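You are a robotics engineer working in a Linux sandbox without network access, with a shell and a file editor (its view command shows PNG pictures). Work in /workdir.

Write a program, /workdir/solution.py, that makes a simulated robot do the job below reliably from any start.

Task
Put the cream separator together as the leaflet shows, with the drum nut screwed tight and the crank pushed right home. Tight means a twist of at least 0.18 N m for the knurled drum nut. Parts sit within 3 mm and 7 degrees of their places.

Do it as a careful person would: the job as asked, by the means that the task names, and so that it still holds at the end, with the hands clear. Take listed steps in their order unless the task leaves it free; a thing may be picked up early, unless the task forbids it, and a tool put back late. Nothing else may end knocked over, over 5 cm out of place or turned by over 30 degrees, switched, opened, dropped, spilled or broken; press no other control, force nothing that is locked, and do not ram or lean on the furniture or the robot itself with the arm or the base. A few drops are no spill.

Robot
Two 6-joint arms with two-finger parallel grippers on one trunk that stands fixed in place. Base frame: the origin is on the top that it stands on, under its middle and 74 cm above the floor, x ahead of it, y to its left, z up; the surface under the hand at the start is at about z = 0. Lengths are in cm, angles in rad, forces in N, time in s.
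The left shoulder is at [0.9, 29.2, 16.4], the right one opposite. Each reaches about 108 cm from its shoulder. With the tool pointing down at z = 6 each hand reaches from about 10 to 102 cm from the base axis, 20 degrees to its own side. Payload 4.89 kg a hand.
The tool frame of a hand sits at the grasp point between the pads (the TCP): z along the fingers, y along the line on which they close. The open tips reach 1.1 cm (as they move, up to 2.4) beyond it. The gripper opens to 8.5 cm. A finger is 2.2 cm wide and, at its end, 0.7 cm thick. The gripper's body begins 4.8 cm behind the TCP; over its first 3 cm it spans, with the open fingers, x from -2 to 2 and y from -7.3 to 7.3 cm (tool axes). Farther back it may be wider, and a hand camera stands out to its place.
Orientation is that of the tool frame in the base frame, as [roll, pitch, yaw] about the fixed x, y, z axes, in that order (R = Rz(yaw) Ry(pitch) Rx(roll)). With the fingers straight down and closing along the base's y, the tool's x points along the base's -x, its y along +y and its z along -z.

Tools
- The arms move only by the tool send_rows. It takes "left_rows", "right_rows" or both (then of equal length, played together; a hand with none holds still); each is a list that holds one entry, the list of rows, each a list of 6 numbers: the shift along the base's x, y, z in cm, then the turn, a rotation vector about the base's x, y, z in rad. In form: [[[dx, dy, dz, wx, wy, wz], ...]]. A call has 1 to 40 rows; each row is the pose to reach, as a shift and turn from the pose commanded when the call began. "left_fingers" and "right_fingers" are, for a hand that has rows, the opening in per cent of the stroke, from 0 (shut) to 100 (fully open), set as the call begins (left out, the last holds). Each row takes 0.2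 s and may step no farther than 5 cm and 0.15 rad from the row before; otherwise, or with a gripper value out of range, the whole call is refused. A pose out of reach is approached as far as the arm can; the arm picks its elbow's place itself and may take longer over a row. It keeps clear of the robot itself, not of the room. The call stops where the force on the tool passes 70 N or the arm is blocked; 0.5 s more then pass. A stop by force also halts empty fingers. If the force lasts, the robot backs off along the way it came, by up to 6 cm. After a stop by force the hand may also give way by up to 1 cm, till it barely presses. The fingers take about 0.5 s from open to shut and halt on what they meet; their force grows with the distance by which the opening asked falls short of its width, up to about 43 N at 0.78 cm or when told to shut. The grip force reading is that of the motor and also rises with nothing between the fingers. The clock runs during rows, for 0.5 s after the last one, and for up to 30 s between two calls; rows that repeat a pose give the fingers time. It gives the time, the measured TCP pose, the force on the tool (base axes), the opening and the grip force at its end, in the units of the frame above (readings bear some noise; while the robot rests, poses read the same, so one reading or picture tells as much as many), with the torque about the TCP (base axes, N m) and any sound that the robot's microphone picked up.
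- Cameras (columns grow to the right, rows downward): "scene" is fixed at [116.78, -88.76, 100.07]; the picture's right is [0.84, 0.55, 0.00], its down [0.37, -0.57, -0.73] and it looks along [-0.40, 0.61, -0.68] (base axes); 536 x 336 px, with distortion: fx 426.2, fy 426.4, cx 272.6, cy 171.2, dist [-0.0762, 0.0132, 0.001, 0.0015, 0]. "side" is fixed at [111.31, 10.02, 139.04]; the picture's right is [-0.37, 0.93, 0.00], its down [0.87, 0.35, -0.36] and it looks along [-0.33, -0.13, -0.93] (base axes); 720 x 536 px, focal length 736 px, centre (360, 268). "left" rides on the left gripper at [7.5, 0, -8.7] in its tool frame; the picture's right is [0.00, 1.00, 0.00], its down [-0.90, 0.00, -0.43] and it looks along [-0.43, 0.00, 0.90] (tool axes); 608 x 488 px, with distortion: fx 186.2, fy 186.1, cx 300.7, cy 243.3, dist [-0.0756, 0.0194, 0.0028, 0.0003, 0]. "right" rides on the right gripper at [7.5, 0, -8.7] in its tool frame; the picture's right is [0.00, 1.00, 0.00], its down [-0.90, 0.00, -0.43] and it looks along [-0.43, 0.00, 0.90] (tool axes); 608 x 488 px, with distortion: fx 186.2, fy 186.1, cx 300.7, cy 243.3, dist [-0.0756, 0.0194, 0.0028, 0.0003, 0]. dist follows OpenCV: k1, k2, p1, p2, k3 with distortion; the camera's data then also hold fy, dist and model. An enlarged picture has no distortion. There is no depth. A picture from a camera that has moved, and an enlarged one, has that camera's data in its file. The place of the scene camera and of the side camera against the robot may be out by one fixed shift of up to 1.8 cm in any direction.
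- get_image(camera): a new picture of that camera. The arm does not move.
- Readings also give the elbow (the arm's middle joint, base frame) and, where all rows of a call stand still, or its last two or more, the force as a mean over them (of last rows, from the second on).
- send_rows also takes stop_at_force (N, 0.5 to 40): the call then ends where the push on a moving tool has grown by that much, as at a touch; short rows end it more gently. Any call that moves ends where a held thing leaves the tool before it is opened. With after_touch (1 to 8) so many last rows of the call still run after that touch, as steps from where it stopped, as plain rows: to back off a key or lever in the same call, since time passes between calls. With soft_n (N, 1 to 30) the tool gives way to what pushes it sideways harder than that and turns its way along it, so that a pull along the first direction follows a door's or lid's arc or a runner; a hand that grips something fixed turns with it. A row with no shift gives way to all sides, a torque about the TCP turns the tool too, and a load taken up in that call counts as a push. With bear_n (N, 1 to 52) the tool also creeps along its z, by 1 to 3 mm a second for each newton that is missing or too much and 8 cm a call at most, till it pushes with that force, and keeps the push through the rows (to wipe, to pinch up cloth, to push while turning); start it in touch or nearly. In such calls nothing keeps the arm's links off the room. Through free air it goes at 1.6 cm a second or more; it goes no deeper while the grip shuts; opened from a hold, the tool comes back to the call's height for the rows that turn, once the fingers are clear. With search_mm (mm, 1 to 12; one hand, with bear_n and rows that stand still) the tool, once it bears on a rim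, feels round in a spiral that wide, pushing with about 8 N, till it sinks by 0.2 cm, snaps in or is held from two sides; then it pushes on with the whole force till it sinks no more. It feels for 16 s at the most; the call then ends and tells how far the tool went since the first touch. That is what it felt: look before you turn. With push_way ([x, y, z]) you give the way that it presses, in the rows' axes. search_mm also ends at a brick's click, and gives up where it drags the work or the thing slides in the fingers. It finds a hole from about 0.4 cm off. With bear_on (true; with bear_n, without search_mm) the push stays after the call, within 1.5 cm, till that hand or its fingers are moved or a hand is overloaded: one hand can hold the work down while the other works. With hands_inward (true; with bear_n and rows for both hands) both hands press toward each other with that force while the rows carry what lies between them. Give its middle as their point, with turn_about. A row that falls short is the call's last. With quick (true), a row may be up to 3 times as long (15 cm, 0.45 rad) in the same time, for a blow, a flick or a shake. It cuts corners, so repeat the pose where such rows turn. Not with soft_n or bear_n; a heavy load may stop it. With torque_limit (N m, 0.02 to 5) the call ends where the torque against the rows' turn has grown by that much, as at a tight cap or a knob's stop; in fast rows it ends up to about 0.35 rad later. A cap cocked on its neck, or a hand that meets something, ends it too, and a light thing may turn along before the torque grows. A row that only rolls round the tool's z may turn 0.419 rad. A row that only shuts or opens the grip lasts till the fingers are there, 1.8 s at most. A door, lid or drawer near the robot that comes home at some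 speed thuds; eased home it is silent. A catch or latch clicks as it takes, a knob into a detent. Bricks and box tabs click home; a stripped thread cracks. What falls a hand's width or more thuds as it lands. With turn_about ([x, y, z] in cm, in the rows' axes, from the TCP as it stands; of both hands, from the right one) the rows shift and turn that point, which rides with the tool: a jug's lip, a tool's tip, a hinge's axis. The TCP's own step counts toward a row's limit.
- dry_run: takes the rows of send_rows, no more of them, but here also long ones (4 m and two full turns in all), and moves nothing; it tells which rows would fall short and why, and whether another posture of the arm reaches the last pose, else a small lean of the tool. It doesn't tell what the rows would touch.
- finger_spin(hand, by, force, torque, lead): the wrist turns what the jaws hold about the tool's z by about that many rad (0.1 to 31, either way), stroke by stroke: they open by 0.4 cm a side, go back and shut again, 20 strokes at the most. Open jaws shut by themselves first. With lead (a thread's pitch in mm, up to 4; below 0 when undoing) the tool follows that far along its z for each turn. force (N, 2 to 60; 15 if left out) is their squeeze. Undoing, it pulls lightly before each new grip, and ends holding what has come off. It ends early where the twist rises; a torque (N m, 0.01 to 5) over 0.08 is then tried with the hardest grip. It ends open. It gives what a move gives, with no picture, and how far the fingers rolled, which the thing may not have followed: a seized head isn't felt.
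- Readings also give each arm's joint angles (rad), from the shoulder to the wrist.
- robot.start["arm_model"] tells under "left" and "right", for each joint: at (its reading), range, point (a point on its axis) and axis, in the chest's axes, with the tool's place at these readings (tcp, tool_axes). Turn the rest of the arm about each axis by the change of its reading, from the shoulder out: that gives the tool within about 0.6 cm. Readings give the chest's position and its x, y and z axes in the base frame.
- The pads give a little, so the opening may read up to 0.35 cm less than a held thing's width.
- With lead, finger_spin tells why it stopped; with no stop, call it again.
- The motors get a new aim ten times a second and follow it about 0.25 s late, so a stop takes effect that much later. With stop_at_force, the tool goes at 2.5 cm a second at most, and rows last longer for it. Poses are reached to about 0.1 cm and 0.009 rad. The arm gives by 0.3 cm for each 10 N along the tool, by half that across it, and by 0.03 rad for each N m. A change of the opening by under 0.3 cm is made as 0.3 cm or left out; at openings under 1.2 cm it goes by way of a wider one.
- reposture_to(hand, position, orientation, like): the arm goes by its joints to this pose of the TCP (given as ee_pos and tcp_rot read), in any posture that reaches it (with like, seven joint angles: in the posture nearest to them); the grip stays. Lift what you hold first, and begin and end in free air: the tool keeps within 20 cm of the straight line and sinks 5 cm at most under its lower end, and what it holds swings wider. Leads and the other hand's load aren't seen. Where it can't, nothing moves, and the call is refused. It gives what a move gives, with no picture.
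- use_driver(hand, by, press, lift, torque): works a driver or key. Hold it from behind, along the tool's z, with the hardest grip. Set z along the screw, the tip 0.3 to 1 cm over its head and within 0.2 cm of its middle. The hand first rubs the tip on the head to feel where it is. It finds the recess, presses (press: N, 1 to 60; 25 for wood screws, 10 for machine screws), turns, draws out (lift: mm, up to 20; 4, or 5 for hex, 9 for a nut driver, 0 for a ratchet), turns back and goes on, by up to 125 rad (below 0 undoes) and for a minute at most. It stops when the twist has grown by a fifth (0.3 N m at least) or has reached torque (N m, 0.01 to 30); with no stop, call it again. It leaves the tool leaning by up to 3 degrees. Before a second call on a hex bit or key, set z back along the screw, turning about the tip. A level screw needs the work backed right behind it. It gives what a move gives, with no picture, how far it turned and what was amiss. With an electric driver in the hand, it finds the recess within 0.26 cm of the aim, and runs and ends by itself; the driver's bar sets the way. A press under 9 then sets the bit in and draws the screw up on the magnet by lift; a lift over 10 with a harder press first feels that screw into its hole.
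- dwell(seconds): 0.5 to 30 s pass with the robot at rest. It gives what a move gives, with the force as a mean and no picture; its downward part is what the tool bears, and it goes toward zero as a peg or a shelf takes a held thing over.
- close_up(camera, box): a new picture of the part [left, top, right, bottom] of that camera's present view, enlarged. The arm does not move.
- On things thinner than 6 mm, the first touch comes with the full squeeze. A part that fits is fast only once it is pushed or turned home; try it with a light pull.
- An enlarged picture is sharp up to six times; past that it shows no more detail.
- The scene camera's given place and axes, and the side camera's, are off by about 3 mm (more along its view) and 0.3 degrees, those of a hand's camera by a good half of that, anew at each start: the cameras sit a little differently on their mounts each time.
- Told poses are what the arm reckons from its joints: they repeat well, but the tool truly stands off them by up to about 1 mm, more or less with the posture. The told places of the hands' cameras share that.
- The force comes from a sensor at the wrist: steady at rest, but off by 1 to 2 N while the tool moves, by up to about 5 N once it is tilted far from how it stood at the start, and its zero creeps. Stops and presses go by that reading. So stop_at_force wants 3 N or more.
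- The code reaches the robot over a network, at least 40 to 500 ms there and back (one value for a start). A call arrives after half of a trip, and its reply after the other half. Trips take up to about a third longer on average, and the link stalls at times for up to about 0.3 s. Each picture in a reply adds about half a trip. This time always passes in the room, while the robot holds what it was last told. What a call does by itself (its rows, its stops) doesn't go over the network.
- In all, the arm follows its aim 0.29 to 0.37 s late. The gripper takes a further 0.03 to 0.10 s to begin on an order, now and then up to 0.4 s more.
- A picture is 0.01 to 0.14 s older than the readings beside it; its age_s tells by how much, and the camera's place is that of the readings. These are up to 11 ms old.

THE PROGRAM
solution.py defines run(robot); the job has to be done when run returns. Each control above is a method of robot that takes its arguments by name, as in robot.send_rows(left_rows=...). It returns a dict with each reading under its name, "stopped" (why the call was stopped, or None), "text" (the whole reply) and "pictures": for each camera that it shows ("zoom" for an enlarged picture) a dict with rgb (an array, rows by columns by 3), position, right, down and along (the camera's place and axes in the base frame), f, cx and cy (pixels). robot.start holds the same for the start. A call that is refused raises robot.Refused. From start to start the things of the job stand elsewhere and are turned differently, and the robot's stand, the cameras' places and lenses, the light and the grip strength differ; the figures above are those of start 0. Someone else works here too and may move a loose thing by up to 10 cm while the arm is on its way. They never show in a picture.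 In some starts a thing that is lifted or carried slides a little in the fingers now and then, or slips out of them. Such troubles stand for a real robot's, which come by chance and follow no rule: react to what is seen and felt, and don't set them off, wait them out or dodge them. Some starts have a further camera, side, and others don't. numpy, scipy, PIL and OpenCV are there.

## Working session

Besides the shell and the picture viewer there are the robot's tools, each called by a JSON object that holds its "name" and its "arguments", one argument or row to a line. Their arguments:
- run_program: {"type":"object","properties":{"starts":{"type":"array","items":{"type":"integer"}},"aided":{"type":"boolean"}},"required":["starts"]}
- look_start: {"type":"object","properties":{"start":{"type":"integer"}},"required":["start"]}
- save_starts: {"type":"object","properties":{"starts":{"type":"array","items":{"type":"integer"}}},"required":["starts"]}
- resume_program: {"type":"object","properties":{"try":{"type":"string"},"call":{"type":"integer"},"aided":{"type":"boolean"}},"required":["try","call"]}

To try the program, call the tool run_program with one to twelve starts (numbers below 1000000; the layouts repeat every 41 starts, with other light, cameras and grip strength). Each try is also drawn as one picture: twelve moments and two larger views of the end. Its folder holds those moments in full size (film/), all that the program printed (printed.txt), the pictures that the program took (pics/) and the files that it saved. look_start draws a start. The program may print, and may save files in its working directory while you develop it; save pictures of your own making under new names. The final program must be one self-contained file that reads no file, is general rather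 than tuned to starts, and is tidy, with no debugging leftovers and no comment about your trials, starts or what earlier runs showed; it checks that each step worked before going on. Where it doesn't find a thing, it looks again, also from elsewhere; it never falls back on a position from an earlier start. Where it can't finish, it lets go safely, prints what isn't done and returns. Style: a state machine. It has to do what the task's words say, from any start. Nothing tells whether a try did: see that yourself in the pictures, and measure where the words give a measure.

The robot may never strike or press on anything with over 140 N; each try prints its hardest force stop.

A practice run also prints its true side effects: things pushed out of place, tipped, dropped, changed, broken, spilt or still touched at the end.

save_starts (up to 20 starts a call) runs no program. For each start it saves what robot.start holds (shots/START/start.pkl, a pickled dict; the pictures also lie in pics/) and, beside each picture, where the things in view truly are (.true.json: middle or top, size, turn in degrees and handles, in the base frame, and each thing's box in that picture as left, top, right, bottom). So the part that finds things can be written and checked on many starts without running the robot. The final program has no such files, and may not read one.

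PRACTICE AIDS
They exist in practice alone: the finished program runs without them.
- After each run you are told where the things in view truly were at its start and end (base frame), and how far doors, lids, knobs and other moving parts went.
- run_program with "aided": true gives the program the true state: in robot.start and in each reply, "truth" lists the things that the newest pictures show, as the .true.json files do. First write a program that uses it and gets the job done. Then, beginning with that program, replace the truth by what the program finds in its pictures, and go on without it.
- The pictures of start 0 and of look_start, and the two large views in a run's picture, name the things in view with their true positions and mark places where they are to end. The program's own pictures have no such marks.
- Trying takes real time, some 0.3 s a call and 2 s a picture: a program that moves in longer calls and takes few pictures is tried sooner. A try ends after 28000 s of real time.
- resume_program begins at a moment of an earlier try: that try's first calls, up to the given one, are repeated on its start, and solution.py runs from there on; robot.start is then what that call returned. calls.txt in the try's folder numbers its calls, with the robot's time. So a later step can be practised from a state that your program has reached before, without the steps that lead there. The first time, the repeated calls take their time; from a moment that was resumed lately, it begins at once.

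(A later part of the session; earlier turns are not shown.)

```bash
cd /workdir/dev; cat h_job.py
```

```text
# --------------------------------------------------------------- the job

State = enum.Enum("State", "SURVEY CHOOSE APPROACH TIP DRAG GRIP CARRY SET_DOWN AIM INSERT TIGHTEN RELEASE PUSH_HOME "
                           "CHECK INSPECT HUNT SEARCH FIND_STAND FINISH END")

SIDES = {"left": 1, "right": -1}
AREAS = {"left": np.array([(16, -3), (82, 58)]), "right": np.array([(16, -60), (82, 3)])}
SEEN = 0.33  # the share of a part's edges that a close look must confirm
TRIES = 24  # for each step
TIGHT = 0.3  # N m
THREAD = 1.5  # mm a turn
WIDE = (0.4, 0.2, 0.1, 0.05, 0.025)  # blurs for a fit from a rough guess
FIXTURE_ROUNDS = ((0.25, np.arange(-7.5, 8, 1.5)), (0.2, np.arange(-40, 41, 2)))
TIPPED = 0.15  # rad, of the seal on its pedestal


def raised(ring):
    """The level pose that a seal takes as its highest point is pinched, once it is tipped on its pedestal."""
    if ring.tilt < TIPPED:
        return upright(ring.p + 0.75 * Z)
    high = level(heading(-ring.axis))
    return upright(ring.p + 2.82 * (unit(high - ring.axis * (high @ ring.axis)) - high), heading(high))


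class Job:
    """The state machine. Each state is a method that gives the next state."""

    def __init__(self, robot):
        self.link = Link(robot)
        self.hands = [Hand(self.link, side) for side in ("right", "left")]
        self.hand, self.onlooker = self.hands[0], Onlooker(self.link)
        self.fixtures, self.loose = [], []
        self.machine = None  # the stand with what has been put on it
        self.bench = None  # two corners (x, y) of what is known to be bench
        self.done = 0  # steps of the leaflet
        self.tries, self.searches, self.misses = 0, 0, 0
        self.shunned, self.dragged = [], []  # poses of the tool that failed, and directions in which the part was dragged
        self.target, self.plan = None, None
        self.spot = None  # where the part was last known to be
        self.tight = False

    def run(self):
        state = State.SURVEY
        while state is not State.END:
            try:
                state = getattr(self, state.name.lower())()
            except self.link.robot.Refused as refusal:
                print("The robot refused a call:", refusal)
                state = State.END if state is State.FINISH else State.FINISH

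    # ---- helpers

    @property
    def step(self):
        return STEPS[self.done]

    @property
    def way(self):
        """The direction from which the present part comes to its place."""
        return self.machine.pose.R @ self.step.way

    @property
    def drop(self):
        """How far short of its place the held part is let go."""
        return self.step.drop + self.plan.grip.drop

    @property
    def known(self):
        return [thing for thing in [*self.fixtures, self.machine, *self.loose] if thing]

    def space(self, hand=None, without=None):
        """The room round a hand, with one thing left out."""
        hand = hand or self.hand
        other = self.hands[hand is self.hands[0]]
        return Space(hand, other.arm, other.joints if hand is self.hand else other.arm.solve(self.parking(other)),
                     [thing for thing in self.known if thing is not without])

    def travel(self, goal, opening=None, joints=None):
        """Takes the working hand to a pose by a clear way. Tells whether it got there."""
        hand = self.hand
        legs = plan_route(self.space(), goal, opening or 0.0, joints)
        if legs is None:
            return False
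        hand.move(*legs, step=3.0 if hand.held else 4.5, opening=opening)
        return np.linalg.norm(hand.pose.p - goal.p) < 1 and np.linalg.norm(rotvec_of(goal.R @ hand.pose.R.T)) < 0.1

    def parking(self, hand):
        return pointing_down((29, 29 * SIDES[hand.side], 60))

    def use(self, hand):
        """Parks the working hand, if it is another, and works with this one from now on."""
        if hand is not self.hand:
            self.travel(self.parking(self.hand))
            self.hand = hand

    def overlook(self, shift=(0, 0)):
        """Pictures of the working hand's half of the bench, from two places."""
        hand, side, sights = self.hand, SIDES[self.hand.side], []
        for x, y, middle in ((57, 32, 30), (53, 9, 13)):
            places = [pointing_down((x + shift[0] - back, (y + shift[1] - back) * side, 42)) for back in (0, 3, 6, 9)]
            postures = [self.space().posture(place, []) or (None, np.inf) for place in places]
            if self.travel(places[np.argmin([max(cost, 0.3) for _, cost in postures])], 8.5):
                sights.append([hand.look([[x + a, middle * side + y + b, 0] for a in (-15.5, 15.5) for b in (-18, 18)], 0)
                               for x in (33.5, 64) for y in (-17.5, 17.5)])
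        return sights

    def look_round(self, points, height):
        """Pictures of these points from three sides, with the hand as little over this height as there is room for."""
        middle, views = (points.min(axis=0) + points.max(axis=0)) / 2 * [1, 1, 0], []
        if not self.hand.held:
            self.use(min(self.hands, key=lambda hand: abs(np.linalg.norm(middle - hand.arm.points[0]) - 50) - 25 * (hand is self.hand)))
        hand, space = self.hand, self.space()
        body = np.vstack([gripper(8.5).points[::7], *([hand.hold(hand.held.shape.hull)] if hand.held else [])])
        inward = unit((hand.arm.points[0] - middle) * [1, 1, 0])
        for side in np.array([-2, 0, 2]) * np.sign(-wrap(hand.pose.yaw - np.pi) + 1e-6):
            for back, rise, more in itertools.product((0, 8, -8, 16), (0, 4, 9, 15), (0, -0.5, 0.5)):
                place = pointing_down(middle + back * inward + Z * (height + rise), side + more)
                posture = space.room(place(body)) > 1.5 and space.posture(place, [])
                if posture and self.travel(place, None if hand.held else 8.5, posture[0]):
                    views.append(hand.look(points))
                    break
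        return views

    def find_leaflet(self, shift=(0, 0)):
        """Looks down on the leaflet's easel, which stands close to both upper arms."""
        if self.travel(pointing_down((33 + shift[0], 8 + shift[1], 52)), 8.5):
            view = TopView([self.hand.look([(x, y, 0) for x in (0, 45) for y in (-32, 48)], 0)])
            return find([leaflet], [([view], np.array([(18, -20), (48, 30)]))], (), FIXTURE_ROUNDS)
        return []

    def onlook(self, point, *others):
        """What the scene camera shows round a point near the machine. others are shapes and poses that may hide it."""
        return self.onlooker.look(point, self.machine, [blind for hand in self.hands for blind in hand.blinds], others)

    def calibrate_camera(self):
        """Looks at the bare stand from all round to learn how the working hand's camera sits."""
        views = []
        for height, yaw in ((27, -2), (15, -2), (15, 0), (27, 0), (27, 2), (15, 2)):
            if self.travel(pointing_down(self.machine.pose.p + Z * height, yaw), 8.5):
                views.append(self.hand.look(self.machine.points, 0.5))
        self.machine.pose, self.hand.correction = calibrate(STAND, self.machine.pose, views)

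    def missing(self):
        """The parts that are still to be put on and whose places aren't known."""
        wanted = [step.part for step in STEPS[self.done:]]
        for thing in self.loose:
            if thing.part in wanted:
                wanted.remove(thing.part)
        return wanted

    def retry(self, why, state=State.CHOOSE):
        """Begins the step anew with empty fingers."""
        print(f"{self.step.part.name}: {why}")
        self.hand.held = None
        self.tries += 1
        return state if self.tries < TRIES else State.FINISH

    def holds(self):
        """Whether the fingers still stand as wide as the part."""
        hand, grip = self.hand, self.plan.grip
        if hand.slipped:
            hand.slipped = False
            hand.fingers(grip.ask)
        return abs(hand.opening - grip.width) < 0.3

    def lost(self, in_the_air=True):
        """What to do when the fingers no longer hold the part as they took it."""
        hand = self.hand
        if in_the_air and hand.opening > self.plan.grip.ask + 0.15:
            return State.SET_DOWN
        self.spot = hand.load(self.step.part.shape.middle)
        self.let_go(4)
        near = np.linalg.norm((self.spot - self.machine.pose(self.step.seat.p))[:2]) < 6
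        return self.retry("it has left the fingers", State.INSPECT if near else State.HUNT)

    def engaged(self, thing):
        """Whether a thing has got hold of its place on the machine, or is just about to."""
        step, pose = self.step, self.machine.pose.inv() @ thing.pose
        out = (pose.p - step.seat.p) @ step.way
        return (out < step.mouth - 0.1 and np.linalg.norm(pose.p - step.seat.p - out * step.way) < 0.5
                and pose.tilt < 0.25 and (not thing.part.period or abs(wrap(pose.yaw - step.seat.yaw)) < 0.3))

    def handling(self, thing):
        """A search for the ways to bring this thing to its place; the working hand's space comes first in it."""
        spaces = [self.space(hand, thing) for hand in sorted(self.hands, key=lambda hand: hand is not self.hand)]
        return Handling(spaces, self.step, self.machine.pose, thing.pose.R, free_spots(spaces[0], thing, self.bench))

    def best_grasp(self, thing, hands=1):
        """The best way to take a thing with the working hand, or with either of two; its cost is that of the whole way."""
        search, grips = self.handling(thing), thing.part.grips
        if self.on_pedestal(thing):
            thing, grips = Thing(seal, raised(thing.pose)), RAISED_WALL if thing.pose.tilt > TIPPED else grips
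        for rank, space in enumerate(search.spaces[:hands]):
            search.take(space, thing, grips, 0.5 * rank, shunned=self.shunned)
        plan = search.solve()
        if plan:
            plan.cost = search.cost
        return plan

    def best_set_down(self):
        """Where to put the held thing down so that the next grasp gets further; else, where to put it down at all."""
        hand, grip = self.hand, self.plan.grip
        search, shape = self.handling(Thing(self.step.part, hand.load)), self.step.part.shape
        search.put(search.spaces[0], grip, hand.hold)
        poses = [resting(shape, turn(Z * yaw) @ DOWN @ hand.hold.R, 1.0) for yaw in np.arange(8) * FULL / 8]
        poses = [pose.shifted(spot - pose(shape.middle) * [1, 1, 0]) for pose in poses for spot, _ in search.spots]
        return search.solve() or search.aside or plan_release(search.spaces[0], grip, hand.hold, poses, 3 * Z, hand.joints)

    def on_pedestal(self, thing):
        return thing.part is seal and any(fixture.part is pedestal and np.linalg.norm(thing.middle - fixture.middle) < 1.6
                                          for fixture in self.fixtures)

    def measure(self, thing):
        """Looks closely at a thing under the hand and notes its pose. Tells whether it is there."""
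        hand, space = self.hand, self.space(without=thing)
        others = beside(thing, self.known)
        views, spin = [hand.look(thing.points, 1.2)], 0.1 * bool(thing.part.period)
        fit = fit_shape(thing.shape, thing.pose, views, (0.5, 0.5, 0.1, 0.1, 0.1, spin), others, WIDE, thing.pose.R)
        if fit.support < SEEN * 0.7:
            return False
        levels = [*space.floor(fit.pose(thing.shape.hull)), 1.7 if thing.part in (seal, disc, brass_cone) else 0.0]
        rest = min(levels, key=lambda height: abs(height - fit.pose.p[2]))
        if fit.pose.tilt < 0.2 and abs(rest - fit.pose.p[2]) < 0.4:
            flat = Pose(fit.pose.p + views[0].rays(views[0].project(fit.pose.p)) * (rest - fit.pose.p[2])
                        / views[0].rays(views[0].project(fit.pose.p))[2], swing(fit.pose.axis, Z) @ fit.pose.R)
            level_fit = fit_shape(thing.shape, flat, views, (0.2, 0.2, 0.02, 0, 0, spin), others)
            if level_fit.support > max(fit.support - 0.07, SEEN):
                thing.pose = level_fit.pose
                return True
        for yaw in (1.2, -1.2, 0.6, -0.6):
            aside = hand.pose.turned(turn(Z * yaw), thing.middle)
            joints = hand.arm.solve(aside, hand.joints)
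            if joints is not None and self.travel(aside, joints=joints):
                views.append(hand.look(fit.pose(thing.shape.hull), 1.0))
                break
        fit = fit_shape(thing.shape, fit.pose, views, (0.4, 0.4, 0.4, 0.1, 0.1, spin), others, WIDE, fit.pose.R)
        thing.pose = fit.pose
        return fit.support > SEEN

    def recheck(self, sights):
        """Follows the known loose things that have been shifted a little, and forgets those that are gone."""
        for thing in list(self.loose):
            views = [view for view in itertools.chain(*sights) if view.shows(view.project(thing.pose(thing.shape.hull))).all()]
            fit = fit_shape(thing.shape, thing.pose, views, (0.03, 0.03, 0.03, 0.01, 0.01, 0.01), beside(thing, self.known), (0.07,))
            if fit.count > 60 and fit.support < SEEN * 0.8:
                if settle(thing, views, self.known, WIDE[:4]).support < SEEN * 1.2:
                    self.loose.remove(thing)

    def gather(self, part, sights, area):
        """Looks for a part in an area, however it lies, and makes sure of it from close by. Tells whether it is there."""
        for thing in locate(part, sights, area, self.known)[:3] if sights else ():
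            if thing.support > SEEN * 0.6:
                self.loose.append(thing)
                views = self.look_round(thing.points, thing.top + 5)
                if settle(thing, views, self.known, WIDE).support > SEEN:
                    return True
                self.loose.remove(thing)
        return False

    def stand_off(self, plan, thing, distance):
        """Takes the open hand to where its finger tips are this far short of the thing."""
        out = plan.grip.way_out(plan.tool)
        inside = (thing.points @ out).max() - (plan.tool(gripper(plan.grip.open).hull) @ out).min()
        return self.travel(plan.tool.shifted(out * (min(inside, 3.5) + distance)), plan.grip.open, plan.joints)

    def reach_for(self, plan, thing):
        """Brings the open fingers round a thing. Tells whether they got there."""
        hand, out = self.hand, plan.grip.way_out(plan.tool)
        if not self.stand_off(plan, thing, 1.0):
            return False
        for force in (4.0, 5.0):
            hand.creep(plan.tool, out, force=force)
            if np.linalg.norm(hand.pose.p - plan.tool.p) < 0.2:
                return True
        hand.move(hand.pose.shifted(out * 3), step=1.5)
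        return False

    def let_go(self, distance):
        """Opens the fingers and draws them off."""
        hand, grip = self.hand, self.plan.grip
        hand.fingers(grip.open)
        hand.held = None
        hand.move(hand.pose.shifted(grip.way_out(hand.pose) * distance), step=2.0)
< truncated lines 286-385 >
...r(None, [plan_drag(self.space(hand, thing), thing, self.bench, self.dragged) for hand in self.hands])
        plan, way = min(options, key=lambda option: option[0].cost + (option[0].hand is not self.hand), default=(None, None))
        if plan:
            self.use(plan.hand)
            self.dragged.append(way)
            if self.travel(plan.tool.shifted(Z * 2.5), 0.0, plan.joints):
                hand = self.hand
                hand.creep(plan.tool.shifted(-Z * 0.8), Z, force=3.0)
                hand.play([hand.pose.shifted(way * 0.4 * (i + 1)) for i in range(10)], bear_n=4, soft_n=8)
                hand.move(hand.pose.shifted(Z * 4), step=1.5)
        self.loose.remove(thing)
        self.spot = thing.middle
        return self.retry("there is no room to take it", State.HUNT)

    def grip(self):
        """Takes the thing and lifts it clear."""
        hand, thing, plan = self.hand, self.target, self.plan
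        self.loose.remove(thing)
        reached = self.reach_for(plan, thing)
        if reached:
            hand.fingers(plan.grip.ask)
        if not reached or not self.holds():
            if reached:
                self.let_go(4)
            self.loose.append(thing)
            self.shunned.append(plan.tool)
            return self.retry("the fingers missed it", State.CHOOSE if len(self.shunned) % 3 else State.DRAG)
        hand.held, hand.hold = thing, hand.pose.inv() @ plan.tool @ plan.hold
        if thing.part is nut and self.engaged(thing):
            return State.TIGHTEN
        hand.move(hand.pose.shifted(Z * 2.5), step=1.0)
        return State.CARRY if self.holds() else self.lost(in_the_air=False)

    def carry(self):
        """Brings the part before its place, if it can go there as it is held."""
        hand, step = self.hand, self.step
        plan = plan_seating(self.space(), self.plan.grip, hand.hold, step, self.machine.pose, hand.joints)
        if plan is None:
            return State.SET_DOWN
        self.plan = plan
        arrived = self.travel(plan.tool.shifted(self.way * (step.travel - self.drop + 0.5)), joints=plan.joints)
        if not self.holds():
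            return self.lost()
        return State.AIM if arrived else State.SET_DOWN

    def set_down(self):
        """Puts the part on a free spot, to take it anew. One that has slid out of its grip goes down by feel."""
        hand, thing = self.hand, self.hand.held
        plan = self.best_set_down()
        if plan is None:
            return State.FINISH
        self.travel(plan.tool.shifted(Z * (2 if self.holds() else 5)), joints=plan.joints)
        aimed, sure = plan.tool @ hand.hold, self.holds()
        if hand.opening < plan.grip.ask + 0.15:
            return self.lost()
        sure = sure and self.see_load()
        goal = aimed @ hand.hold.inv() if sure else plan.tool
        hand.creep(goal.shifted((hand.pose.p - goal.p) * [1, 1, 0] - Z * 1.2), Z, [1.2], force=3.0)
        thing.pose, self.spot = hand.load, hand.load(thing.shape.middle)
        sure = sure and self.holds() and thing.part.at_rest(thing.pose.R)
        self.let_go(5)
        self.loose += [thing] if sure else []
        return self.retry("put down to be taken anew", State.CHOOSE if sure else State.HUNT)

    def see_load(self, views=()):
        """Looks how the held thing sits in the fingers. Tells whether it shows there."""
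        hand, thing, others = self.hand, self.hand.held, [(self.machine.shape, self.machine.pose)]
        views, best = [hand.look(hand.load(thing.shape.hull), 0.9), *views], Fit(hand.load)
        tool, pads = hand.pose, hand.pose(Z * (tip_reach(hand.opening) - 0.5))
        for shift, angle in [(0, 0), (0.6, 0), (0, 0.2), (0, -0.2), (1.2, 0), (0.6, 0.4), (0.6, -0.4)]:
            start = hand.load.shifted(-Z * shift).turned(turn(tool.R[:, 1] * angle), pads)
            fit = fit_shape(thing.shape, start, views, (0.3, 0.1, 0.2, 0.04, 0.1, 0.06), others, frame=tool.R)
            best = fit if fit.support > best.support + 0.03 else best
            if best.support > SEEN * 1.5:
                break
        hand.hold = tool.inv() @ best.pose
        return best.support > SEEN * 0.8

    def aim(self):
        """Looks at the part and the machine, and sets the part right before its place."""
        hand, step, machine = self.hand, self.step, self.machine
        top = machine.points[np.linalg.norm(machine.points - hand.load.p, axis=1) < 16]
        fit = fit_shape(machine.shape, machine.pose, [hand.look(top, 0.5)], (0.25, 0.25, 0.03, 0, 0, 0.01),
                        [(hand.held.shape, hand.load)])
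        if fit.support > SEEN * 0.7:
            machine.pose = fit.pose
        elif fit.count > 60 and self.misses % 2 == 0:
            return State.FIND_STAND
        seen = self.see_load(self.onlook(hand.load.p - 2 * self.way, (hand.held.shape, hand.load)))
        if not self.holds() or not seen:
            return self.lost()
        seat = machine.pose @ step.seat.shifted(step.way * self.drop)
        spin = heading(seat.R.T @ hand.load.R[:, 0])
        spin -= wrap(spin, step.part.period) if step.part.period else 0.0
        goal = seat @ Pose(R=turn(Z * spin)) @ hand.hold.inv()
        if np.linalg.norm(rotvec_of(goal.R @ self.plan.tool.R.T)) > 0.15:
            return State.CARRY
        self.plan.tool = goal
        return State.INSERT

    def short(self):
        """How far the held part is from where it is to be let go."""
        return float((self.hand.load.p - (self.plan.tool @ self.hand.hold).p) @ self.way)

    def insert(self):
        """Lowers the part by feel, and presses it home."""
        hand, step, way = self.hand, self.step, self.way
        goal = self.plan.tool.shifted(-way * 0.25)
        hand.creep(goal, way, [step.mouth - self.drop + 0.25])
        if not self.holds():
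            return self.lost(in_the_air=False)
        if step.part is drum and 0.3 < self.short() < 1.2:
            self.turn_onto_spindle()
        elif self.short() > 0.3:
            hand.bear(-way, 8, search_mm=3)
            if self.short() > 0.3 and self.holds():
                hand.creep(goal.shifted(hand.pose.p - goal.p - way * ((hand.pose.p - goal.p) @ way)), way, force=6.0)
        if not self.holds():
            return self.lost(in_the_air=False)
        if self.short() > 0.3:
            hand.move(hand.pose.shifted(way * (step.travel - self.drop - self.short())), step=1.5)
            if not self.holds():
                return self.lost(in_the_air=False)
            self.misses += 1
            print(f"{step.part.name}: it doesn't go on")
            return State.AIM if self.misses % 3 else State.SET_DOWN
        if step.press:
            hand.bear(-way, step.press)
        return State.TIGHTEN if step.part is nut else State.RELEASE

    def turn_onto_spindle(self):
        """Turns the drum bottom under a light push till its square socket drops onto the spindle."""
        hand = self.hand
        for _ in range(6):
            start = hand.pose
            hand.play([start.turned(turn(-Z * 0.04 * (i + 1))) for i in range(8)], bear_n=5, torque_limit=0.1)
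            if self.short() < 0.65 or not self.holds():
                break
        hand.move(hand.pose.turned(turn(Z * 0.05)))
        hand.bear(-Z, 8)

    def tighten(self):
        """Starts the nut on its thread, takes it at its full depth, and spins it down till it is tight."""
        hand, start = self.hand, self.hand.pose
        hand.play([start.turned(turn(-Z * 0.14 * (i + 1))) for i in range(27)], bear_n=5, torque_limit=0.15)
        above = hand.pose(Z * tip_reach(hand.opening))[2] - hand.load.p[2] - 0.25
        if above > 0.1:
            hand.fingers(self.plan.grip.open)
            hand.move(hand.pose.shifted(-Z * above), step=0.5)
        for _ in range(5):
            reply = self.link.call("finger_spin", hand=hand.side, by=14, force=25, torque=TIGHT, lead=THREAD)
            self.tight = "torque asked" in reply["text"]
            if self.tight or hand.pose.p[2] + tip_reach(3.0) * hand.pose.axis[2] < self.step.seat.p[2] - 0.1:
                break
        self.let_go(3)
        return State.CHECK

    def release(self):
        self.let_go(5)
        return State.PUSH_HOME if self.step.part is crank else State.CHECK

    def push_home(self):
        """Pushes the crank onto its shaft with the shut fingers, and eases them off again."""
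        way, seat, back = self.way, self.machine.pose @ self.step.seat, self.step.mouth + 0.6
        plans = filter(None, [plan_push(self.space(hand), seat(X * 2.4), way, back) for hand in self.hands])
        plan = min(plans, key=lambda plan: plan.cost + 1.5 * (plan.hand is not self.hand), default=None)
        if plan:
            self.loose.append(Thing(crank, seat.shifted(way * self.step.drop)))
            self.use(plan.hand)
            arrived = self.travel(plan.tool.shifted(way * back), 0.0, plan.joints)
            self.loose.pop()
            if arrived:
                hand = self.hand
                hand.creep(plan.tool.shifted(-way * 0.4), way, [self.step.drop + 0.4])
                hand.bear(-way, 10)
                hand.play([hand.pose.shifted(way * out) for out in (0.05, 0.1, 0.15, 0.2, 0.3, 0.4, 0.6, 1, 1.5, 2, 2.5, 2.5)])
        return State.CHECK

    def sits(self, views):
        """Whether the pictures show the part in its place, rather than short of it, or what it would hide there."""
        step, machine = self.step, self.machine
        free = np.r_[0.08 + 0.15 * step.way, 0.02, 0.02, 0.03 * bool(step.part.period)]
        seat, others = machine.pose @ step.seat, [(machine.shape, machine.pose)]
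        fits = [fit_shape(step.part.shape, seat.shifted(self.way * out), views, free, others, frame=machine.pose.R)
                for out in (0, 0.5, 1.0)]
        fit = max(fits, key=lambda fit: fit.support + 0.02 * (fit is fits[0]))
        bare, covered = (fit_shape(machine.shape, machine.pose, views, np.zeros(6), others, (0.06,))
                         for others in ([], [(step.part.shape, fit.pose)]))
        hidden = (bare.support * bare.count - covered.support * covered.count) / max(bare.count - covered.count, 30)
        return (fit.support > max(SEEN * 0.8, hidden) and np.linalg.norm(fit.pose.p - seat.p) < 0.28
                and np.linalg.norm(rotvec_of(fit.pose.R @ seat.R.T)) < 0.1 and (self.tight or step.part is not nut))

    def next_step(self):
        self.machine.shape = self.machine.shape.joined(self.step.part.shape, self.step.seat)
        self.done, self.tries, self.misses, self.shunned, self.dragged = self.done + 1, 0, 0, [], []
        return State.CHOOSE if self.done < len(STEPS) else State.FINISH

    def check(self):
        """Looks whether the part that was just let go sits in its place."""
        shape, seat = self.step.part.shape, self.machine.pose @ self.step.seat
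        views = [self.hand.look(seat(shape.hull), 1.2), *self.onlook(seat.p, (shape, seat))]
        return self.next_step() if self.sits(views) else State.INSPECT

    def inspect(self):
        """Looks from several sides whether the part is on the machine, in its place or on its way there."""
        step, machine = self.step, self.machine
        seat = machine.pose @ step.seat
        outline = np.vstack([seat.shifted(self.way * out)(step.part.shape.hull) for out in (0, step.travel)])
        views = self.look_round(outline, max(machine.top, outline[:, 2].max()) + 5)
        views += self.onlook(seat.p, (step.part.shape, seat))
        if self.sits(views):
            return self.next_step()
        things = [settle(Thing(step.part, seat.shifted(self.way * out)), views, self.known, WIDE[1:])
                  for out in np.arange(0.3, step.travel, 0.6)]
        thing = max(things, key=lambda thing: thing.support * ((thing.pose.p - seat.p) @ self.way > -0.2))
        if thing.support > SEEN * 1.3 and (thing.pose.p - seat.p) @ self.way > -0.2:
            self.loose.append(thing)
            return self.retry("it doesn't sit in its place")
        self.spot = seat.p
        return self.retry("it isn't in its place", State.HUNT)

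    def hunt(self):
        """Looks round the spot where the part was last known to be, for it and for what it may have knocked aside."""
        part, area = self.step.part, self.spot[:2] + 13 * AROUND
        under = np.vstack([thing.points for thing in self.known if thing.part is not leaflet])
        top = under[np.linalg.norm(under[:, :2] - self.spot[:2], axis=1) < 13, 2].max(initial=0)
        corners = np.array([(x, y, z) for x in area[:, 0] for y in area[:, 1] for z in (0, 0.5 * top)])
        sights = [[view] for view in self.look_round(corners, max(top + 12, 26))]
        before = self.missing()
        self.recheck(sights)
        for other in [part] + [other for other in set(self.missing()) if self.missing().count(other) > before.count(other)]:
            self.gather(other, sights, area)
        return State.CHOOSE

    def search(self):
        """Looks over the whole bench for the part, each time from other places."""
        shift = ((0, 0), (-7, -6), (6, 5), (7, -7), (-6, 6))[self.searches % 5]
        self.searches += 1
        for hand in sorted(self.hands, key=lambda hand: hand is not self.hand):
            self.use(hand)
            sights = self.overlook(shift)
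            self.recheck(sights)
            if self.gather(self.step.part, sights, AREAS[hand.side]):
                return State.CHOOSE
        self.tries += 2
        return self.retry("not found", State.INSPECT)

    def find_stand(self):
        """Looks for the machine round its old place, where it doesn't show."""
        machine, area = self.machine, self.machine.pose.p[:2] + 12 * AROUND
        corners = np.array([(x, y, 0) for x in area[:, 0] for y in area[:, 1]])
        views = self.look_round(corners, machine.top + 16)
        tops = [TopView([view], machine.top / 2, area + 12 * AROUND) for view in views]
        axes = [turn(Z * yaw) @ machine.pose.R for yaw in np.arange(-0.7, 0.71, 0.07)]
        poses = scan(Part("machine", machine.shape, period=FULL), tops, area, axes, (0.0,)) if views else []
        fits = [fit_shape(machine.shape, pose, views, (0.4, 0.4, 0.02, 0, 0, 0.05), blurs=WIDE) for pose in [machine.pose, *poses]]
        machine.pose = max(fits, key=lambda fit: fit.support).pose
        self.misses += 1
        return State.CARRY if self.holds() else self.lost()

    def finish(self):
        """Lets go of what is held, takes the hands away and tells what isn't done."""
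        hand = self.hand
        if hand.held:
            lowest = hand.load(hand.held.shape.hull)[:, 2].min()
            hand.creep(hand.pose.shifted(-Z * lowest), Z, force=3.0)
            self.let_go(6)
        self.travel(self.parking(hand))
        left = [step.part.name for step in STEPS[self.done:]]
        print("Not put on: " + ", ".join(left) if left else "The separator is put together.")
        return State.END


def run(robot):
    Job(robot).run()
```

```bash
cd /workdir/dev; sed -n 283,390p h_job.py
```

```text
        hand.fingers(grip.open)
        hand.held = None
        hand.move(hand.pose.shifted(grip.way_out(hand.pose) * distance), step=2.0)

    # ---- states

    def survey(self):
        """Finds the stand, learns both cameras' places on it, and finds all other things."""
        right, left = self.hands
        self.use(left)
        for shift in ((0, 0), (-6, -5), (5, 6)):
            self.fixtures, sights = self.fixtures or self.find_leaflet(shift), {}
            for hand in (left, right):
                self.use(hand)
                sights[hand] = self.overlook(shift)
            middle = [TopView(views[-1]) for views in sights.values() if views]
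            found = find([stand], [(middle, np.array([(30, -20), (75, 32)]))], self.fixtures)
            if found:
                break
        else:
            return State.FINISH
        self.machine, halves = found[0], {}
        for hand in (left, right):
            self.use(hand)
            self.calibrate_camera()
            for view in itertools.chain(*sights[hand]):
                view.camera = view.camera @ hand.correction
            halves[hand] = [TopView(views) for views in sights[hand]]
        for part, hand, area, rounds in ((mat, left, [(35, 15), (70, 55)], FIXTURE_ROUNDS),
                                         (tray, right, [(25, -50), (55, -10)], FIXTURE_ROUNDS),
                                         (tub, left, [(10, 40), (50, 80)], [(0.1, FIXTURE_ROUNDS[0][1])])):
            self.fixtures += find([part], [(halves[hand], np.array(area))], self.fixtures, rounds)
        self.fixtures += [Thing(pedestal, thing.pose) for thing in self.fixtures if thing.part is tray]
        self.loose = find(self.missing(), [(halves[hand], AREAS[hand.side]) for hand in self.hands], self.known)
        for hand in self.hands:
            for part in self.missing():
                self.gather(part, sights[hand], AREAS[hand.side])
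        under = np.vstack([thing.points[:, :2] for thing in self.known if thing.part is not tub])
        self.bench = np.array([under.min(axis=0) - [0, 4], under.max(axis=0) + [0, 4]])
        return State.CHOOSE

    def choose(self):
        """Picks the thing, the hand and the grasp for the present step."""
        things = [thing for thing in self.loose if thing.part is self.step.part]
        if not things:
            return State.SEARCH
        on_machine = [thing for thing in things if self.machine.shape.distance(self.machine.pose, thing.points[::5]).min() < 0.6]
        things, options = on_machine or things, []
        if self.step.part is crank and self.engaged(things[0]):
            self.loose.remove(things[0])
            return State.PUSH_HOME
        for thing in sorted(things, key=lambda thing: thing.pose.tilt + 0.01 * np.linalg.norm(thing.middle - self.machine.middle)):
            plan = self.best_grasp(thing, hands=2)
            options += [(thing, plan)] if plan else []
            if plan and plan.cost < 2:
                break
        if not options:
            self.target = things[0]
            return State.DRAG
        self.target, self.plan = min(options, key=lambda option: option[1].cost)
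        self.use(self.plan.hand)
        return State.APPROACH

    def approach(self):
        """Goes over the thing, looks whether and just how it lies there, and plans the grasp anew."""
        thing, plan = self.target, self.plan
        if not self.stand_off(plan, thing, 3.5):
            self.shunned.append(plan.tool)
            return self.retry("no way to it", State.CHOOSE if len(self.shunned) % 3 else State.DRAG)
        if not self.measure(thing):
            self.loose.remove(thing)
            self.spot = thing.middle
            return self.retry("it isn't where it was", State.HUNT)
        self.plan = self.best_grasp(thing)
        if self.on_pedestal(thing) and (self.plan is None or thing.pose.tilt < TIPPED):
            return State.TIP
        return State.GRIP if self.plan else self.retry("no way to take it")

    def tip(self):
        """Presses the seal's rim off its pedestal, so that the far side rises and a finger fits inside it."""
        hand, ring = self.hand, self.target
        ring.pose = upright(np.r_[ring.pose.p[:2], LEVELS[2]])
        pinch = self.best_grasp(ring)
        if pinch is None:
            return self.retry("no way to take it")
        high = pinch.tool(Z * tip_reach(0.5) + X * 1.1 * np.sign(-pinch.tool.R[2, 0])) - ring.pose.p
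        ring.pose = upright(ring.pose.p, heading(-high))
        space, out = self.space(without=ring), ring.pose.R[:, 0]
        presses = filter(None, (plan_grasp(space, ring, tool, grip) for _, tool, grip in grasps(ring, ON_RIM)))
        press = min(presses, key=lambda plan: plan.cost, default=None)
        if press is None or not self.reach_for(press, ring):
            self.shunned.append(pinch.tool)
            return self.retry("no way to tip it")
        hand.play([press.tool.shifted((0.4 * out - 0.9 * Z) * share) for share in np.arange(1, 9) / 8], stop_at_force=4.0)
        hand.move(hand.pose.shifted(Z * 3), step=1.5)
        ring.pose = ring.pose.shifted(0.2 * out).turned(turn(np.cross(Z, out) * 0.28))
        self.plan, self.tries = pinch, self.tries + 1
        return State.APPROACH if self.tries < TRIES else State.FINISH

    def drag(self):
        """Drags a thing that the fingers can't get round toward free ground."""
        thing = self.target
        options = filter(None, [plan_drag(self.space(hand, thing), thing, self.bench, self.dragged) for hand in self.hands])
        plan, way = min(options, key=lambda option: option[0].cost + (option[0].hand is not self.hand), default=(None, None))
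        if plan:
            self.use(plan.hand)
            self.dragged.append(way)
            if self.travel(plan.tool.shifted(Z * 2.5), 0.0, plan.joints):
```

```bash
cd /workdir/dev; cat f_find.py
```

```text
# ----------------------------------------------------------------- finding

CELL = 0.28  # the step of the search over the bench
BINS = 12  # edge directions told apart
LEVELS = (0.0, 0.8, 1.7)  # of the bench, the tray and the pegs' shoulders
FLAT = (tray, mat, pedestal)  # what parts lie on at the start
AROUND = np.array([[-1, -1], [1, 1]])  # the corners of a square
ANY_WAY = (0.4, 0.4, 0.4, 0.15, 0.15, 0.15)  # how far the pose of a loose thing is in doubt


class TopView(View):
    """Pictures taken from one place, joined into one that looks straight down. scale holds at this height."""

    def __init__(self, views, height=0.0, area=None, scale=14.0):
        eye = views[0].eye
        if area is None:
            area = np.vstack([view.on_plane(view.size * [[0, 0], [0, 1], [1, 0], [1, 1]], height)[:, :2] for view in views])
        low, high = np.maximum(area.min(axis=0), eye[:2] - 42), np.minimum(area.max(axis=0), eye[:2] + 42)
        size = tuple((np.maximum(high - low, 2)[::-1] * scale).astype(int).tolist())
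        total, weights = np.zeros(size[::-1] + (3,), np.float32), np.zeros(size[::-1], np.float32)
        for view in views:
            lens = np.array([[view.f, 0, view.centre[0]], [0, view.f, view.centre[1]], [0, 0, 1]])
            warp = lens @ view.camera.R.T @ np.c_[Y / scale, X / scale, np.r_[low, height] - view.eye]
            inner = cv2.distanceTransform(np.pad(view.known[1:-1, 1:-1], 1).astype(np.uint8), cv2.DIST_C, 3)
            weight = cv2.warpPerspective(np.minimum(inner, 30) ** 2, warp, size, flags=cv2.WARP_INVERSE_MAP | cv2.INTER_LINEAR)
            blur = 0.35 * view.scale(np.r_[(low + high) / 2, height]) / scale - 0.5
            total += weight[..., None] * cv2.warpPerspective(
                cv2.GaussianBlur(view.rgb, (0, 0), max(blur, 0.01)), warp, size,
                flags=cv2.WARP_INVERSE_MAP | cv2.INTER_CUBIC, borderMode=cv2.BORDER_REPLICATE)
            weights += weight
        rgb = (total / np.maximum(weights, 1e-6)[..., None]).astype(np.uint8)
        cx, cy = (eye[:2] - low)[::-1] * scale + PIXEL_MIDDLE
        super().__init__(dict(rgb=rgb, position=eye, right=Y, along=-Z, f=scale * (eye[2] - height), cx=cx, cy=cy),
                         known=weights > 9)
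        self.blinds = views[0].blinds

    def evidence(self):
        """For each direction, how clear the nearest edge is (0 to 254); 255 where the picture shows nothing."""
        gx, gy = (cv2.Sobel(self.tone, cv2.CV_32F, *order, scale=1 / 8) for order in ((1, 0), (0, 1)))
        stretch, shear = (gx * gx - gy * gy).sum(2), 2 * (gx * gy).sum(2)
        del gx, gy
        angle, size = 0.5 * np.arctan2(shear, stretch), np.sqrt(np.hypot(stretch, shear))
        rows, columns = np.indices(size.shape, np.float32)
        strength = np.maximum(size - 1.5 * self.grain, 0)
        for side in (-1, 1):
            strength *= size >= cv2.remap(size, columns + side * np.cos(angle), rows + side * np.sin(angle), cv2.INTER_LINEAR)
        clear = strength / (strength + 3 * self.grain)
        maps = np.empty((BINS, *size.shape), np.uint8)
        for k in range(BINS):
            aligned = clear * np.exp(-0.5 * (wrap(angle - k * np.pi / BINS, np.pi) / 0.22) ** 2)
            maps[k] = 254 * cv2.blur(cv2.dilate(aligned, np.ones((5, 5))), (3, 3))
        maps[:, cv2.erode(np.pad(self.known[1:-1, 1:-1], 1).astype(np.uint8), np.ones((9, 9))) == 0] = 255
        return maps

    def without(self, things):
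        """This picture, less what these things cover; for the leaflet that takes in its easel."""
        rest, known = copy.copy(self), self.known.astype(np.uint8)
        for thing in things:
            solids = [thing.pose(piece.place(piece.skin(1.0))) for piece in thing.shape.pieces]
            if thing.part is leaflet:
                solids = [np.vstack([solids[0] * [1, 1, top] + 1.5 * side * Y for top in (0, 1) for side in (-1, 1)])]
            for solid in solids:
                cv2.fillConvexPoly(known, cv2.convexHull(self.project(solid).astype(np.int32)), 0)
        rest.known = known > 0
        rest.__dict__.pop("evidence", None)
        return rest

    def unexplained(self, things):
        """This picture, less the edges of these things; what lies on them still shows."""
        rest = self.without([thing for thing in things if thing.part in (leaflet, tub)])
        marks = np.zeros(rest.evidence.shape, np.uint8)
        for thing in things:
            points, ways = thing.shape.edges(thing.pose, self.eye, 0.25)
            world, ways = thing.pose(points), ways @ thing.pose.R.T
            bins = self.bins(world, ways)
            for along in (-0.3, 0, 0.3):
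                pixels = self.project(world + along * ways)
                inside = self.shows(pixels, 0)
                for other in (-1, 0, 1):
                    marks[((bins[inside] + other) % BINS, *pixels[inside].astype(int).T[::-1])] = 255
        for evidence, mark in zip(rest.evidence, marks):
            evidence |= cv2.dilate(mark, np.ones((9, 9)))
        return rest

    def bins(self, points, ways):
        """The number of each edge's direction in the picture."""
        along = self.project(points + 0.01 * ways) - self.project(points)
        return np.round(np.arctan2(-along[:, 0], along[:, 1]) * BINS / np.pi).astype(int) % BINS

    def scores(self, shape, pose, xs, ys):
        """How well the shape's edges show with it shifted to each x and y; NaN where too much of it is out of view."""
        pose = Pose([xs.mean(), ys.mean(), pose.p[2]], pose.R)
        points, ways = shape.edges(pose, self.eye, max(shape.radius / 14, 0.3))
        keep = np.linspace(0, len(points) - 1, min(len(points), 160 if shape.radius > 15 else 90)).astype(int)
        world = pose(points[keep])
        bins = self.bins(world, ways[keep] @ pose.R.T)
        gain = self.f / (self.eye[2] - world[:, 2:])
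        rows = self.centre[1] + gain * (world[:, :1] + xs - pose.p[0] - self.eye[0])
        columns = self.centre[0] + gain * (world[:, 1:2] + ys - pose.p[1] - self.eye[1])
        rows = np.clip(rows + 0.5, 0, self.size[1] - 1).astype(np.int32) + (bins[:, None] * self.size[1]).astype(np.int32)
        columns = np.clip(columns + 0.5, 0, self.size[0] - 1).astype(np.int32)
        values = self.evidence.take((rows * np.int32(self.size[0]))[:, :, None] + columns[:, None, :])
        blind = (values == 255).sum(axis=0, dtype=np.int32)
        total, count = values.sum(axis=0, dtype=np.int32) - 255 * blind, len(keep) - blind
        return np.where(count > (0.3 if shape.radius > 15 else 0.55) * len(keep), total / 254 / (count + 0.1 * blind + 1e-9), np.nan)


def resting(shape, R, level=0.0):
    """The pose with these axes whose lowest point is at this level."""
    return Pose(Z * (level - (shape.hull @ R[2]).min()), R)


def turns(part, tilts, rolls=(0.0,)):
    """The turns in which to look for a part that is rolled about its axis and tilted by these angles."""
    found = []
    for tilt in tilts:
        lying = abs(np.sin(tilt)) > 0.1
        period = FULL if lying else 0 if part.core else part.period
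        for R in [turn(X * tilt) @ turn(Z * roll) for roll in rolls[:None if lying else 1]]:
            reach = np.linalg.norm(((part.shape.hull - part.shape.middle) @ R.T)[:, :2], axis=1).max()
            count = int(np.clip(period * reach / 0.6, 1, 36))
            found += [turn(Z * period * k / count) @ R for k in range(count)]
    return found


def any_turn(part):
    """Turns that take in every way in which a part may lie."""
    tilts = np.linspace(0, np.pi, 9)[:5 if part in REVERSIBLE else 9]
    return turns(part, tilts, np.arange(0, part.period - 0.01, np.pi / 4) if part.period and not part.core else (0.0,))


def scan(part, views, area, axes, levels):
    """The likeliest poses of a part in an area (two corners), with one of these axes and levels, best first."""
    shape, peaks = part.core or part.shape, []
    xs, ys = (np.arange(low, high, CELL) for low, high in zip(*area))
    tiles = [(i, j) for i in np.array_split(np.arange(len(xs)), len(xs) // 90 + 1)
             for j in np.array_split(np.arange(len(ys)), len(ys) // 90 + 1)]
    for R in axes:
        pose, maps = resting(shape, R, np.mean(levels)), []
        for view in views:
            maps.append(np.full((len(xs), len(ys)), np.nan, np.float32))
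            for i, j in tiles:
                maps[-1][np.ix_(i, j)] = view.scores(shape, pose, xs[i], ys[j])
        middle = pose(shape.middle)
        for level in levels:
            shifted, rise = [], level - np.mean(levels)
            for view, scores in zip(views, maps):
                gain = rise / (view.eye[2] - middle[2] - rise)
                shift = gain * (np.array([xs[0], ys[0]]) + middle[:2] - view.eye[:2]) / CELL
                warp = np.array([[1 + gain, 0, shift[1]], [0, 1 + gain, shift[0]]])
                shifted.append(cv2.warpAffine(scores, warp, scores.shape[::-1], borderValue=np.nan,
                                              flags=cv2.INTER_NEAREST | cv2.WARP_INVERSE_MAP))
            joint = np.nansum(shifted, axis=0) / (np.isfinite(shifted).sum(axis=0) + 0.15).astype(np.float32)
            i, j = np.nonzero((joint >= cv2.dilate(joint, np.ones((7, 7)))) & (joint > 0.15))
            for k in np.argsort(-joint[i, j])[:3 * part.count + 4]:
                peaks.append((joint[i[k], j[k]], pose.shifted([xs[i[k]], ys[j[k]], rise])))
    found = []
    for score, pose in sorted(peaks, key=lambda peak: -peak[0]):
        if all(np.linalg.norm((pose(shape.middle) - other(shape.middle))[:2]) > 1.2 or (pose.axis @ other.axis) < 0.8
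               or (part.period and not part.core and abs(pose.R[:, 0] @ other.R[:, 0]) < 0.8) for other in found):
            found.append(pose)
            if len(found) >= 2 * part.count + 8:
                break
    return found


def colour_fits(part, pose, views):
    """Whether the pictures show the part's colour where it would stand."""
    samples, usual = [], [view.rgb[::8, ::8].max(axis=2)[view.known[::8, ::8]] for view in views]
    for view in views:
        points = pose(part.shape.points[::max(len(part.shape.points) // 250, 1)])
        seen = ~part.shape.hides(pose, points + 0.05 * unit(view.eye - points), view.eye)
        pixels = view.project(points[seen] * 0.9 + 0.1 * pose(part.shape.middle))
        pixels = pixels[view.shows(pixels)]
        if len(pixels):
            samples.append(view.sample(view.rgb, pixels).reshape(-1, 3))
    if not samples:
        return False
    r, g, b = np.vstack(samples).T + 6.0
    red, yellow = np.median((r - g) / r), np.median((g - b) / g)
    plain, shade = red < 0.3 and yellow < 0.36, np.quantile(r, 0.3) / np.median(np.concatenate(usual))
    return {"plain": plain, "dark": plain and shade < 0.8, "brass": yellow > 0.4, "red": red > 0.3 and red > yellow,
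            "any": True}[part.colour]


def stands_out(shape, pose, views):
    """How much less warm in colour (0 to 1) a fixture's outline is than the wooden bench beside it."""
    inner, outer, reach = [], [], np.ones((21, 21))
    for view in views:
        mask = cv2.fillConvexPoly(np.zeros(view.known.shape, np.uint8), cv2.convexHull(view.project(pose(shape.hull)).astype(np.int32)), 1)
        for found, ring in ((inner, mask > cv2.erode(mask, reach)), (outer, mask < cv2.dilate(mask, reach))):
            r, _, b = view.rgb[ring & view.known].T + 6.0
            found += list((r - b) / (r + b))
    return float(np.clip((np.mean(outer) - np.mean(inner)) / 0.25, 0, 1)) if inner and outer else 0.0


class Thing:
    """One thing on the bench."""

    def __init__(self, part, pose, support=1.0):
        self.part, self.shape, self.pose, self.support = part, part.shape, pose, support

    @property
    def middle(self):
        return self.pose(self.shape.middle)

    @property
    def points(self):
        return self.pose(self.shape.points)

    @property
    def bottom(self):
        return float(self.pose(self.shape.hull)[:, 2].min())

    @property
    def top(self):
        return float(self.pose(self.shape.hull)[:, 2].max())

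    def footprint(self):
        return set(map(tuple, np.floor(self.points[:, :2] / 0.7).astype(int).tolist()))


def best_turn(part, pose, views):
    """The pose turned about its axis to where the part's edges show best."""
    turned = [pose @ Pose(R=turn(Z * yaw)) for yaw in np.arange(0, part.period, 0.1)]
    return max(turned, key=lambda p: np.nansum([view.scores(part.shape, p, p.p[:1], p.p[1:2]) for view in views]))


def refine(part, pose, views, free=ANY_WAY):
    """Fits a pose that the scan has found."""
    if part.core:
        pose = best_turn(part, fit_shape(part.core, pose, views, (0.4, 0.4, 0.1, 0, 0, 0), blurs=(0.25, 0.12)).pose, views)
    if part in FIXTURES or part is stand:
        pose, free = Pose(pose.p * [1, 1, 0], pose.R), (0.4, 0.4, 0.03, 0, 0, 0.03)
    fit = fit_shape(part.shape, pose, views, free, blurs=(0.3, 0.15, 0.07))
    return Thing(part, fit.pose, fit.support * (stands_out(part.shape, fit.pose, views) if part in FIXTURES else 1))


def candidates(wanted, views, area, taken, yaws):
    """What in an area may be one of the wanted things (one entry for each), as they are wont to lie."""
    found = []
    for part in dict.fromkeys(wanted):
        axes = [turn(Z * yaw) for yaw in np.radians(yaws)] if part in FIXTURES else turns(part, part.tilts)
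        levels = LEVELS[:1 if part in FIXTURES or part is stand else 3 if part in (seal, disc, brass_cone) else 2]
        poses = [pose for pose in scan(part, views, area, axes, levels) if colour_fits(part, pose, views)]
        found += [refine(part, pose, views) for pose in poses[:2 * wanted.count(part) + 3 + len(yaws) // 8]]
    for holder in [thing.pose(HOLDER) for thing in taken if thing.part is tray and stopper in wanted]:
        if (area[0] < holder[:2]).all() and (holder[:2] < area[1]).all():
            pose = best_turn(stopper, Pose(holder), views)
            found.append(refine(stopper, pose, views, (0.2, 0.2, 0.02, 0.02, 0.02, 0.15)))
    return found


def best_of(things, wanted, taken, support):
    """The best-supported of these things that are wanted and leave room for each other and for those taken."""
    wanted, chosen = list(wanted), []
    covered = [thing.footprint() for thing in taken if thing.part not in FIXTURES]
    for thing in sorted(things, key=lambda thing: -thing.support):
        ground = thing.footprint()
        if (thing.part in wanted and thing.support > support and -0.8 < thing.bottom < 4
                and all(len(ground & other) < 0.45 * min(len(ground), len(other)) for other in covered)):
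            wanted.remove(thing.part)
            chosen.append(thing)
            covered += [] if thing.part in FIXTURES else [ground]
    return chosen


def find(wanted, sights, taken=(), rounds=((0.5, ()), (0.33, ()))):
    """Looks for the wanted things in sights (pairs of views and an area), each round in what is still unexplained.

    A round gives the support that a thing needs and, for fixtures, their headings.
    """
    wanted, found = list(wanted), []
    for support, yaws in rounds:
        known = [thing for thing in [*taken, *found] if thing.part not in FLAT]
        seen = [thing for views, area in sights if wanted
                for thing in candidates(wanted, [view.without(known) for view in views], area, taken, yaws)]
        for thing in best_of(seen, wanted, known, support):
            wanted.remove(thing.part)
            found.append(thing)
    return found


def beside(thing, known):
    """The shapes and poses of the known things that may hide this one."""
    return [(other.shape, other.pose) for other in known if other is not thing and other.part is not leaflet
            and np.linalg.norm(other.middle - thing.middle) < other.shape.radius + thing.shape.radius + 4]


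def settle(thing, views, known, blurs):
    """Fits a thing that may lie any way. Its support counts for less where the known things hide much of it."""
    views = [view for view in views if view.shows(view.project([thing.middle]), 0)[0]]
    fit = fit_shape(thing.shape, thing.pose, views, ANY_WAY, beside(thing, known), blurs)
    whole = fit_shape(thing.shape, fit.pose, views, np.zeros(6), (), blurs[-1:])
    thing.pose, thing.support = fit.pose, fit.support * min(1.3 * fit.count / max(whole.count, 1), 1)
    if thing.part in REVERSIBLE and thing.pose.tilt > np.pi / 2:
        thing.pose = thing.pose.turned(turn(thing.pose.R[:, 0] * np.pi), thing.middle)
    twin = any(other is not thing and np.linalg.norm(other.middle - thing.middle) < 0.4 for other in known if other.part not in FLAT)
    if twin or thing.bottom < -0.5 or not colour_fits(thing.part, thing.pose, views):
        thing.support = 0.0
    return thing


def locate(part, sights, area, known):
    """Where in an area a part may be, lying any way up and perhaps on the known things; best first.

    Each of sights is a list of pictures taken from one place.
    """
    reach, frame = part.shape.radius, (2 * part.shape.radius + 3) * AROUND
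    tops = [TopView(sight, 0.0, area + frame) for sight in sights]
    found = candidates([part], [top.without([thing for thing in known if thing.part not in FLAT]) for top in tops], area, known, ())
    under = np.vstack([np.c_[area, (0, 0)], *[thing.points for thing in known if thing.part not in (leaflet, tub)]])
    under = under[((under[:, :2] >= area[0]) & (under[:, :2] <= area[1])).all(axis=1)]
    for levels in np.arange(32).reshape(-1, 4) * 0.85:
        high = under[under[:, 2] >= levels[0], :2]
        if len(high):
            region = np.array([np.maximum(high.min(axis=0) - reach, area[0]), np.minimum(high.max(axis=0) + reach, area[1])])
            tops = [TopView(sight, levels.mean(), region + frame).unexplained(known) for sight in sights]
            for pose in [pose for pose in scan(part, tops, region, any_turn(part), levels) if colour_fits(part, pose, tops)][:8]:
                if part.core:
                    pose = best_turn(part, fit_shape(part.core, pose, tops, ANY_WAY, blurs=(0.3, 0.15)).pose, tops)
                found.append(Thing(part, pose))
    found = [settle(thing, list(itertools.chain(*sights)), known, (0.3, 0.15, 0.07)) for thing in found]
    found.sort(key=lambda thing: -thing.support)
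    return [thing for i, thing in enumerate(found) if not any(
        np.linalg.norm(thing.middle - other.middle) < 0.7 and thing.pose.axis @ other.pose.axis > 0.9 for other in found[:i])]
```

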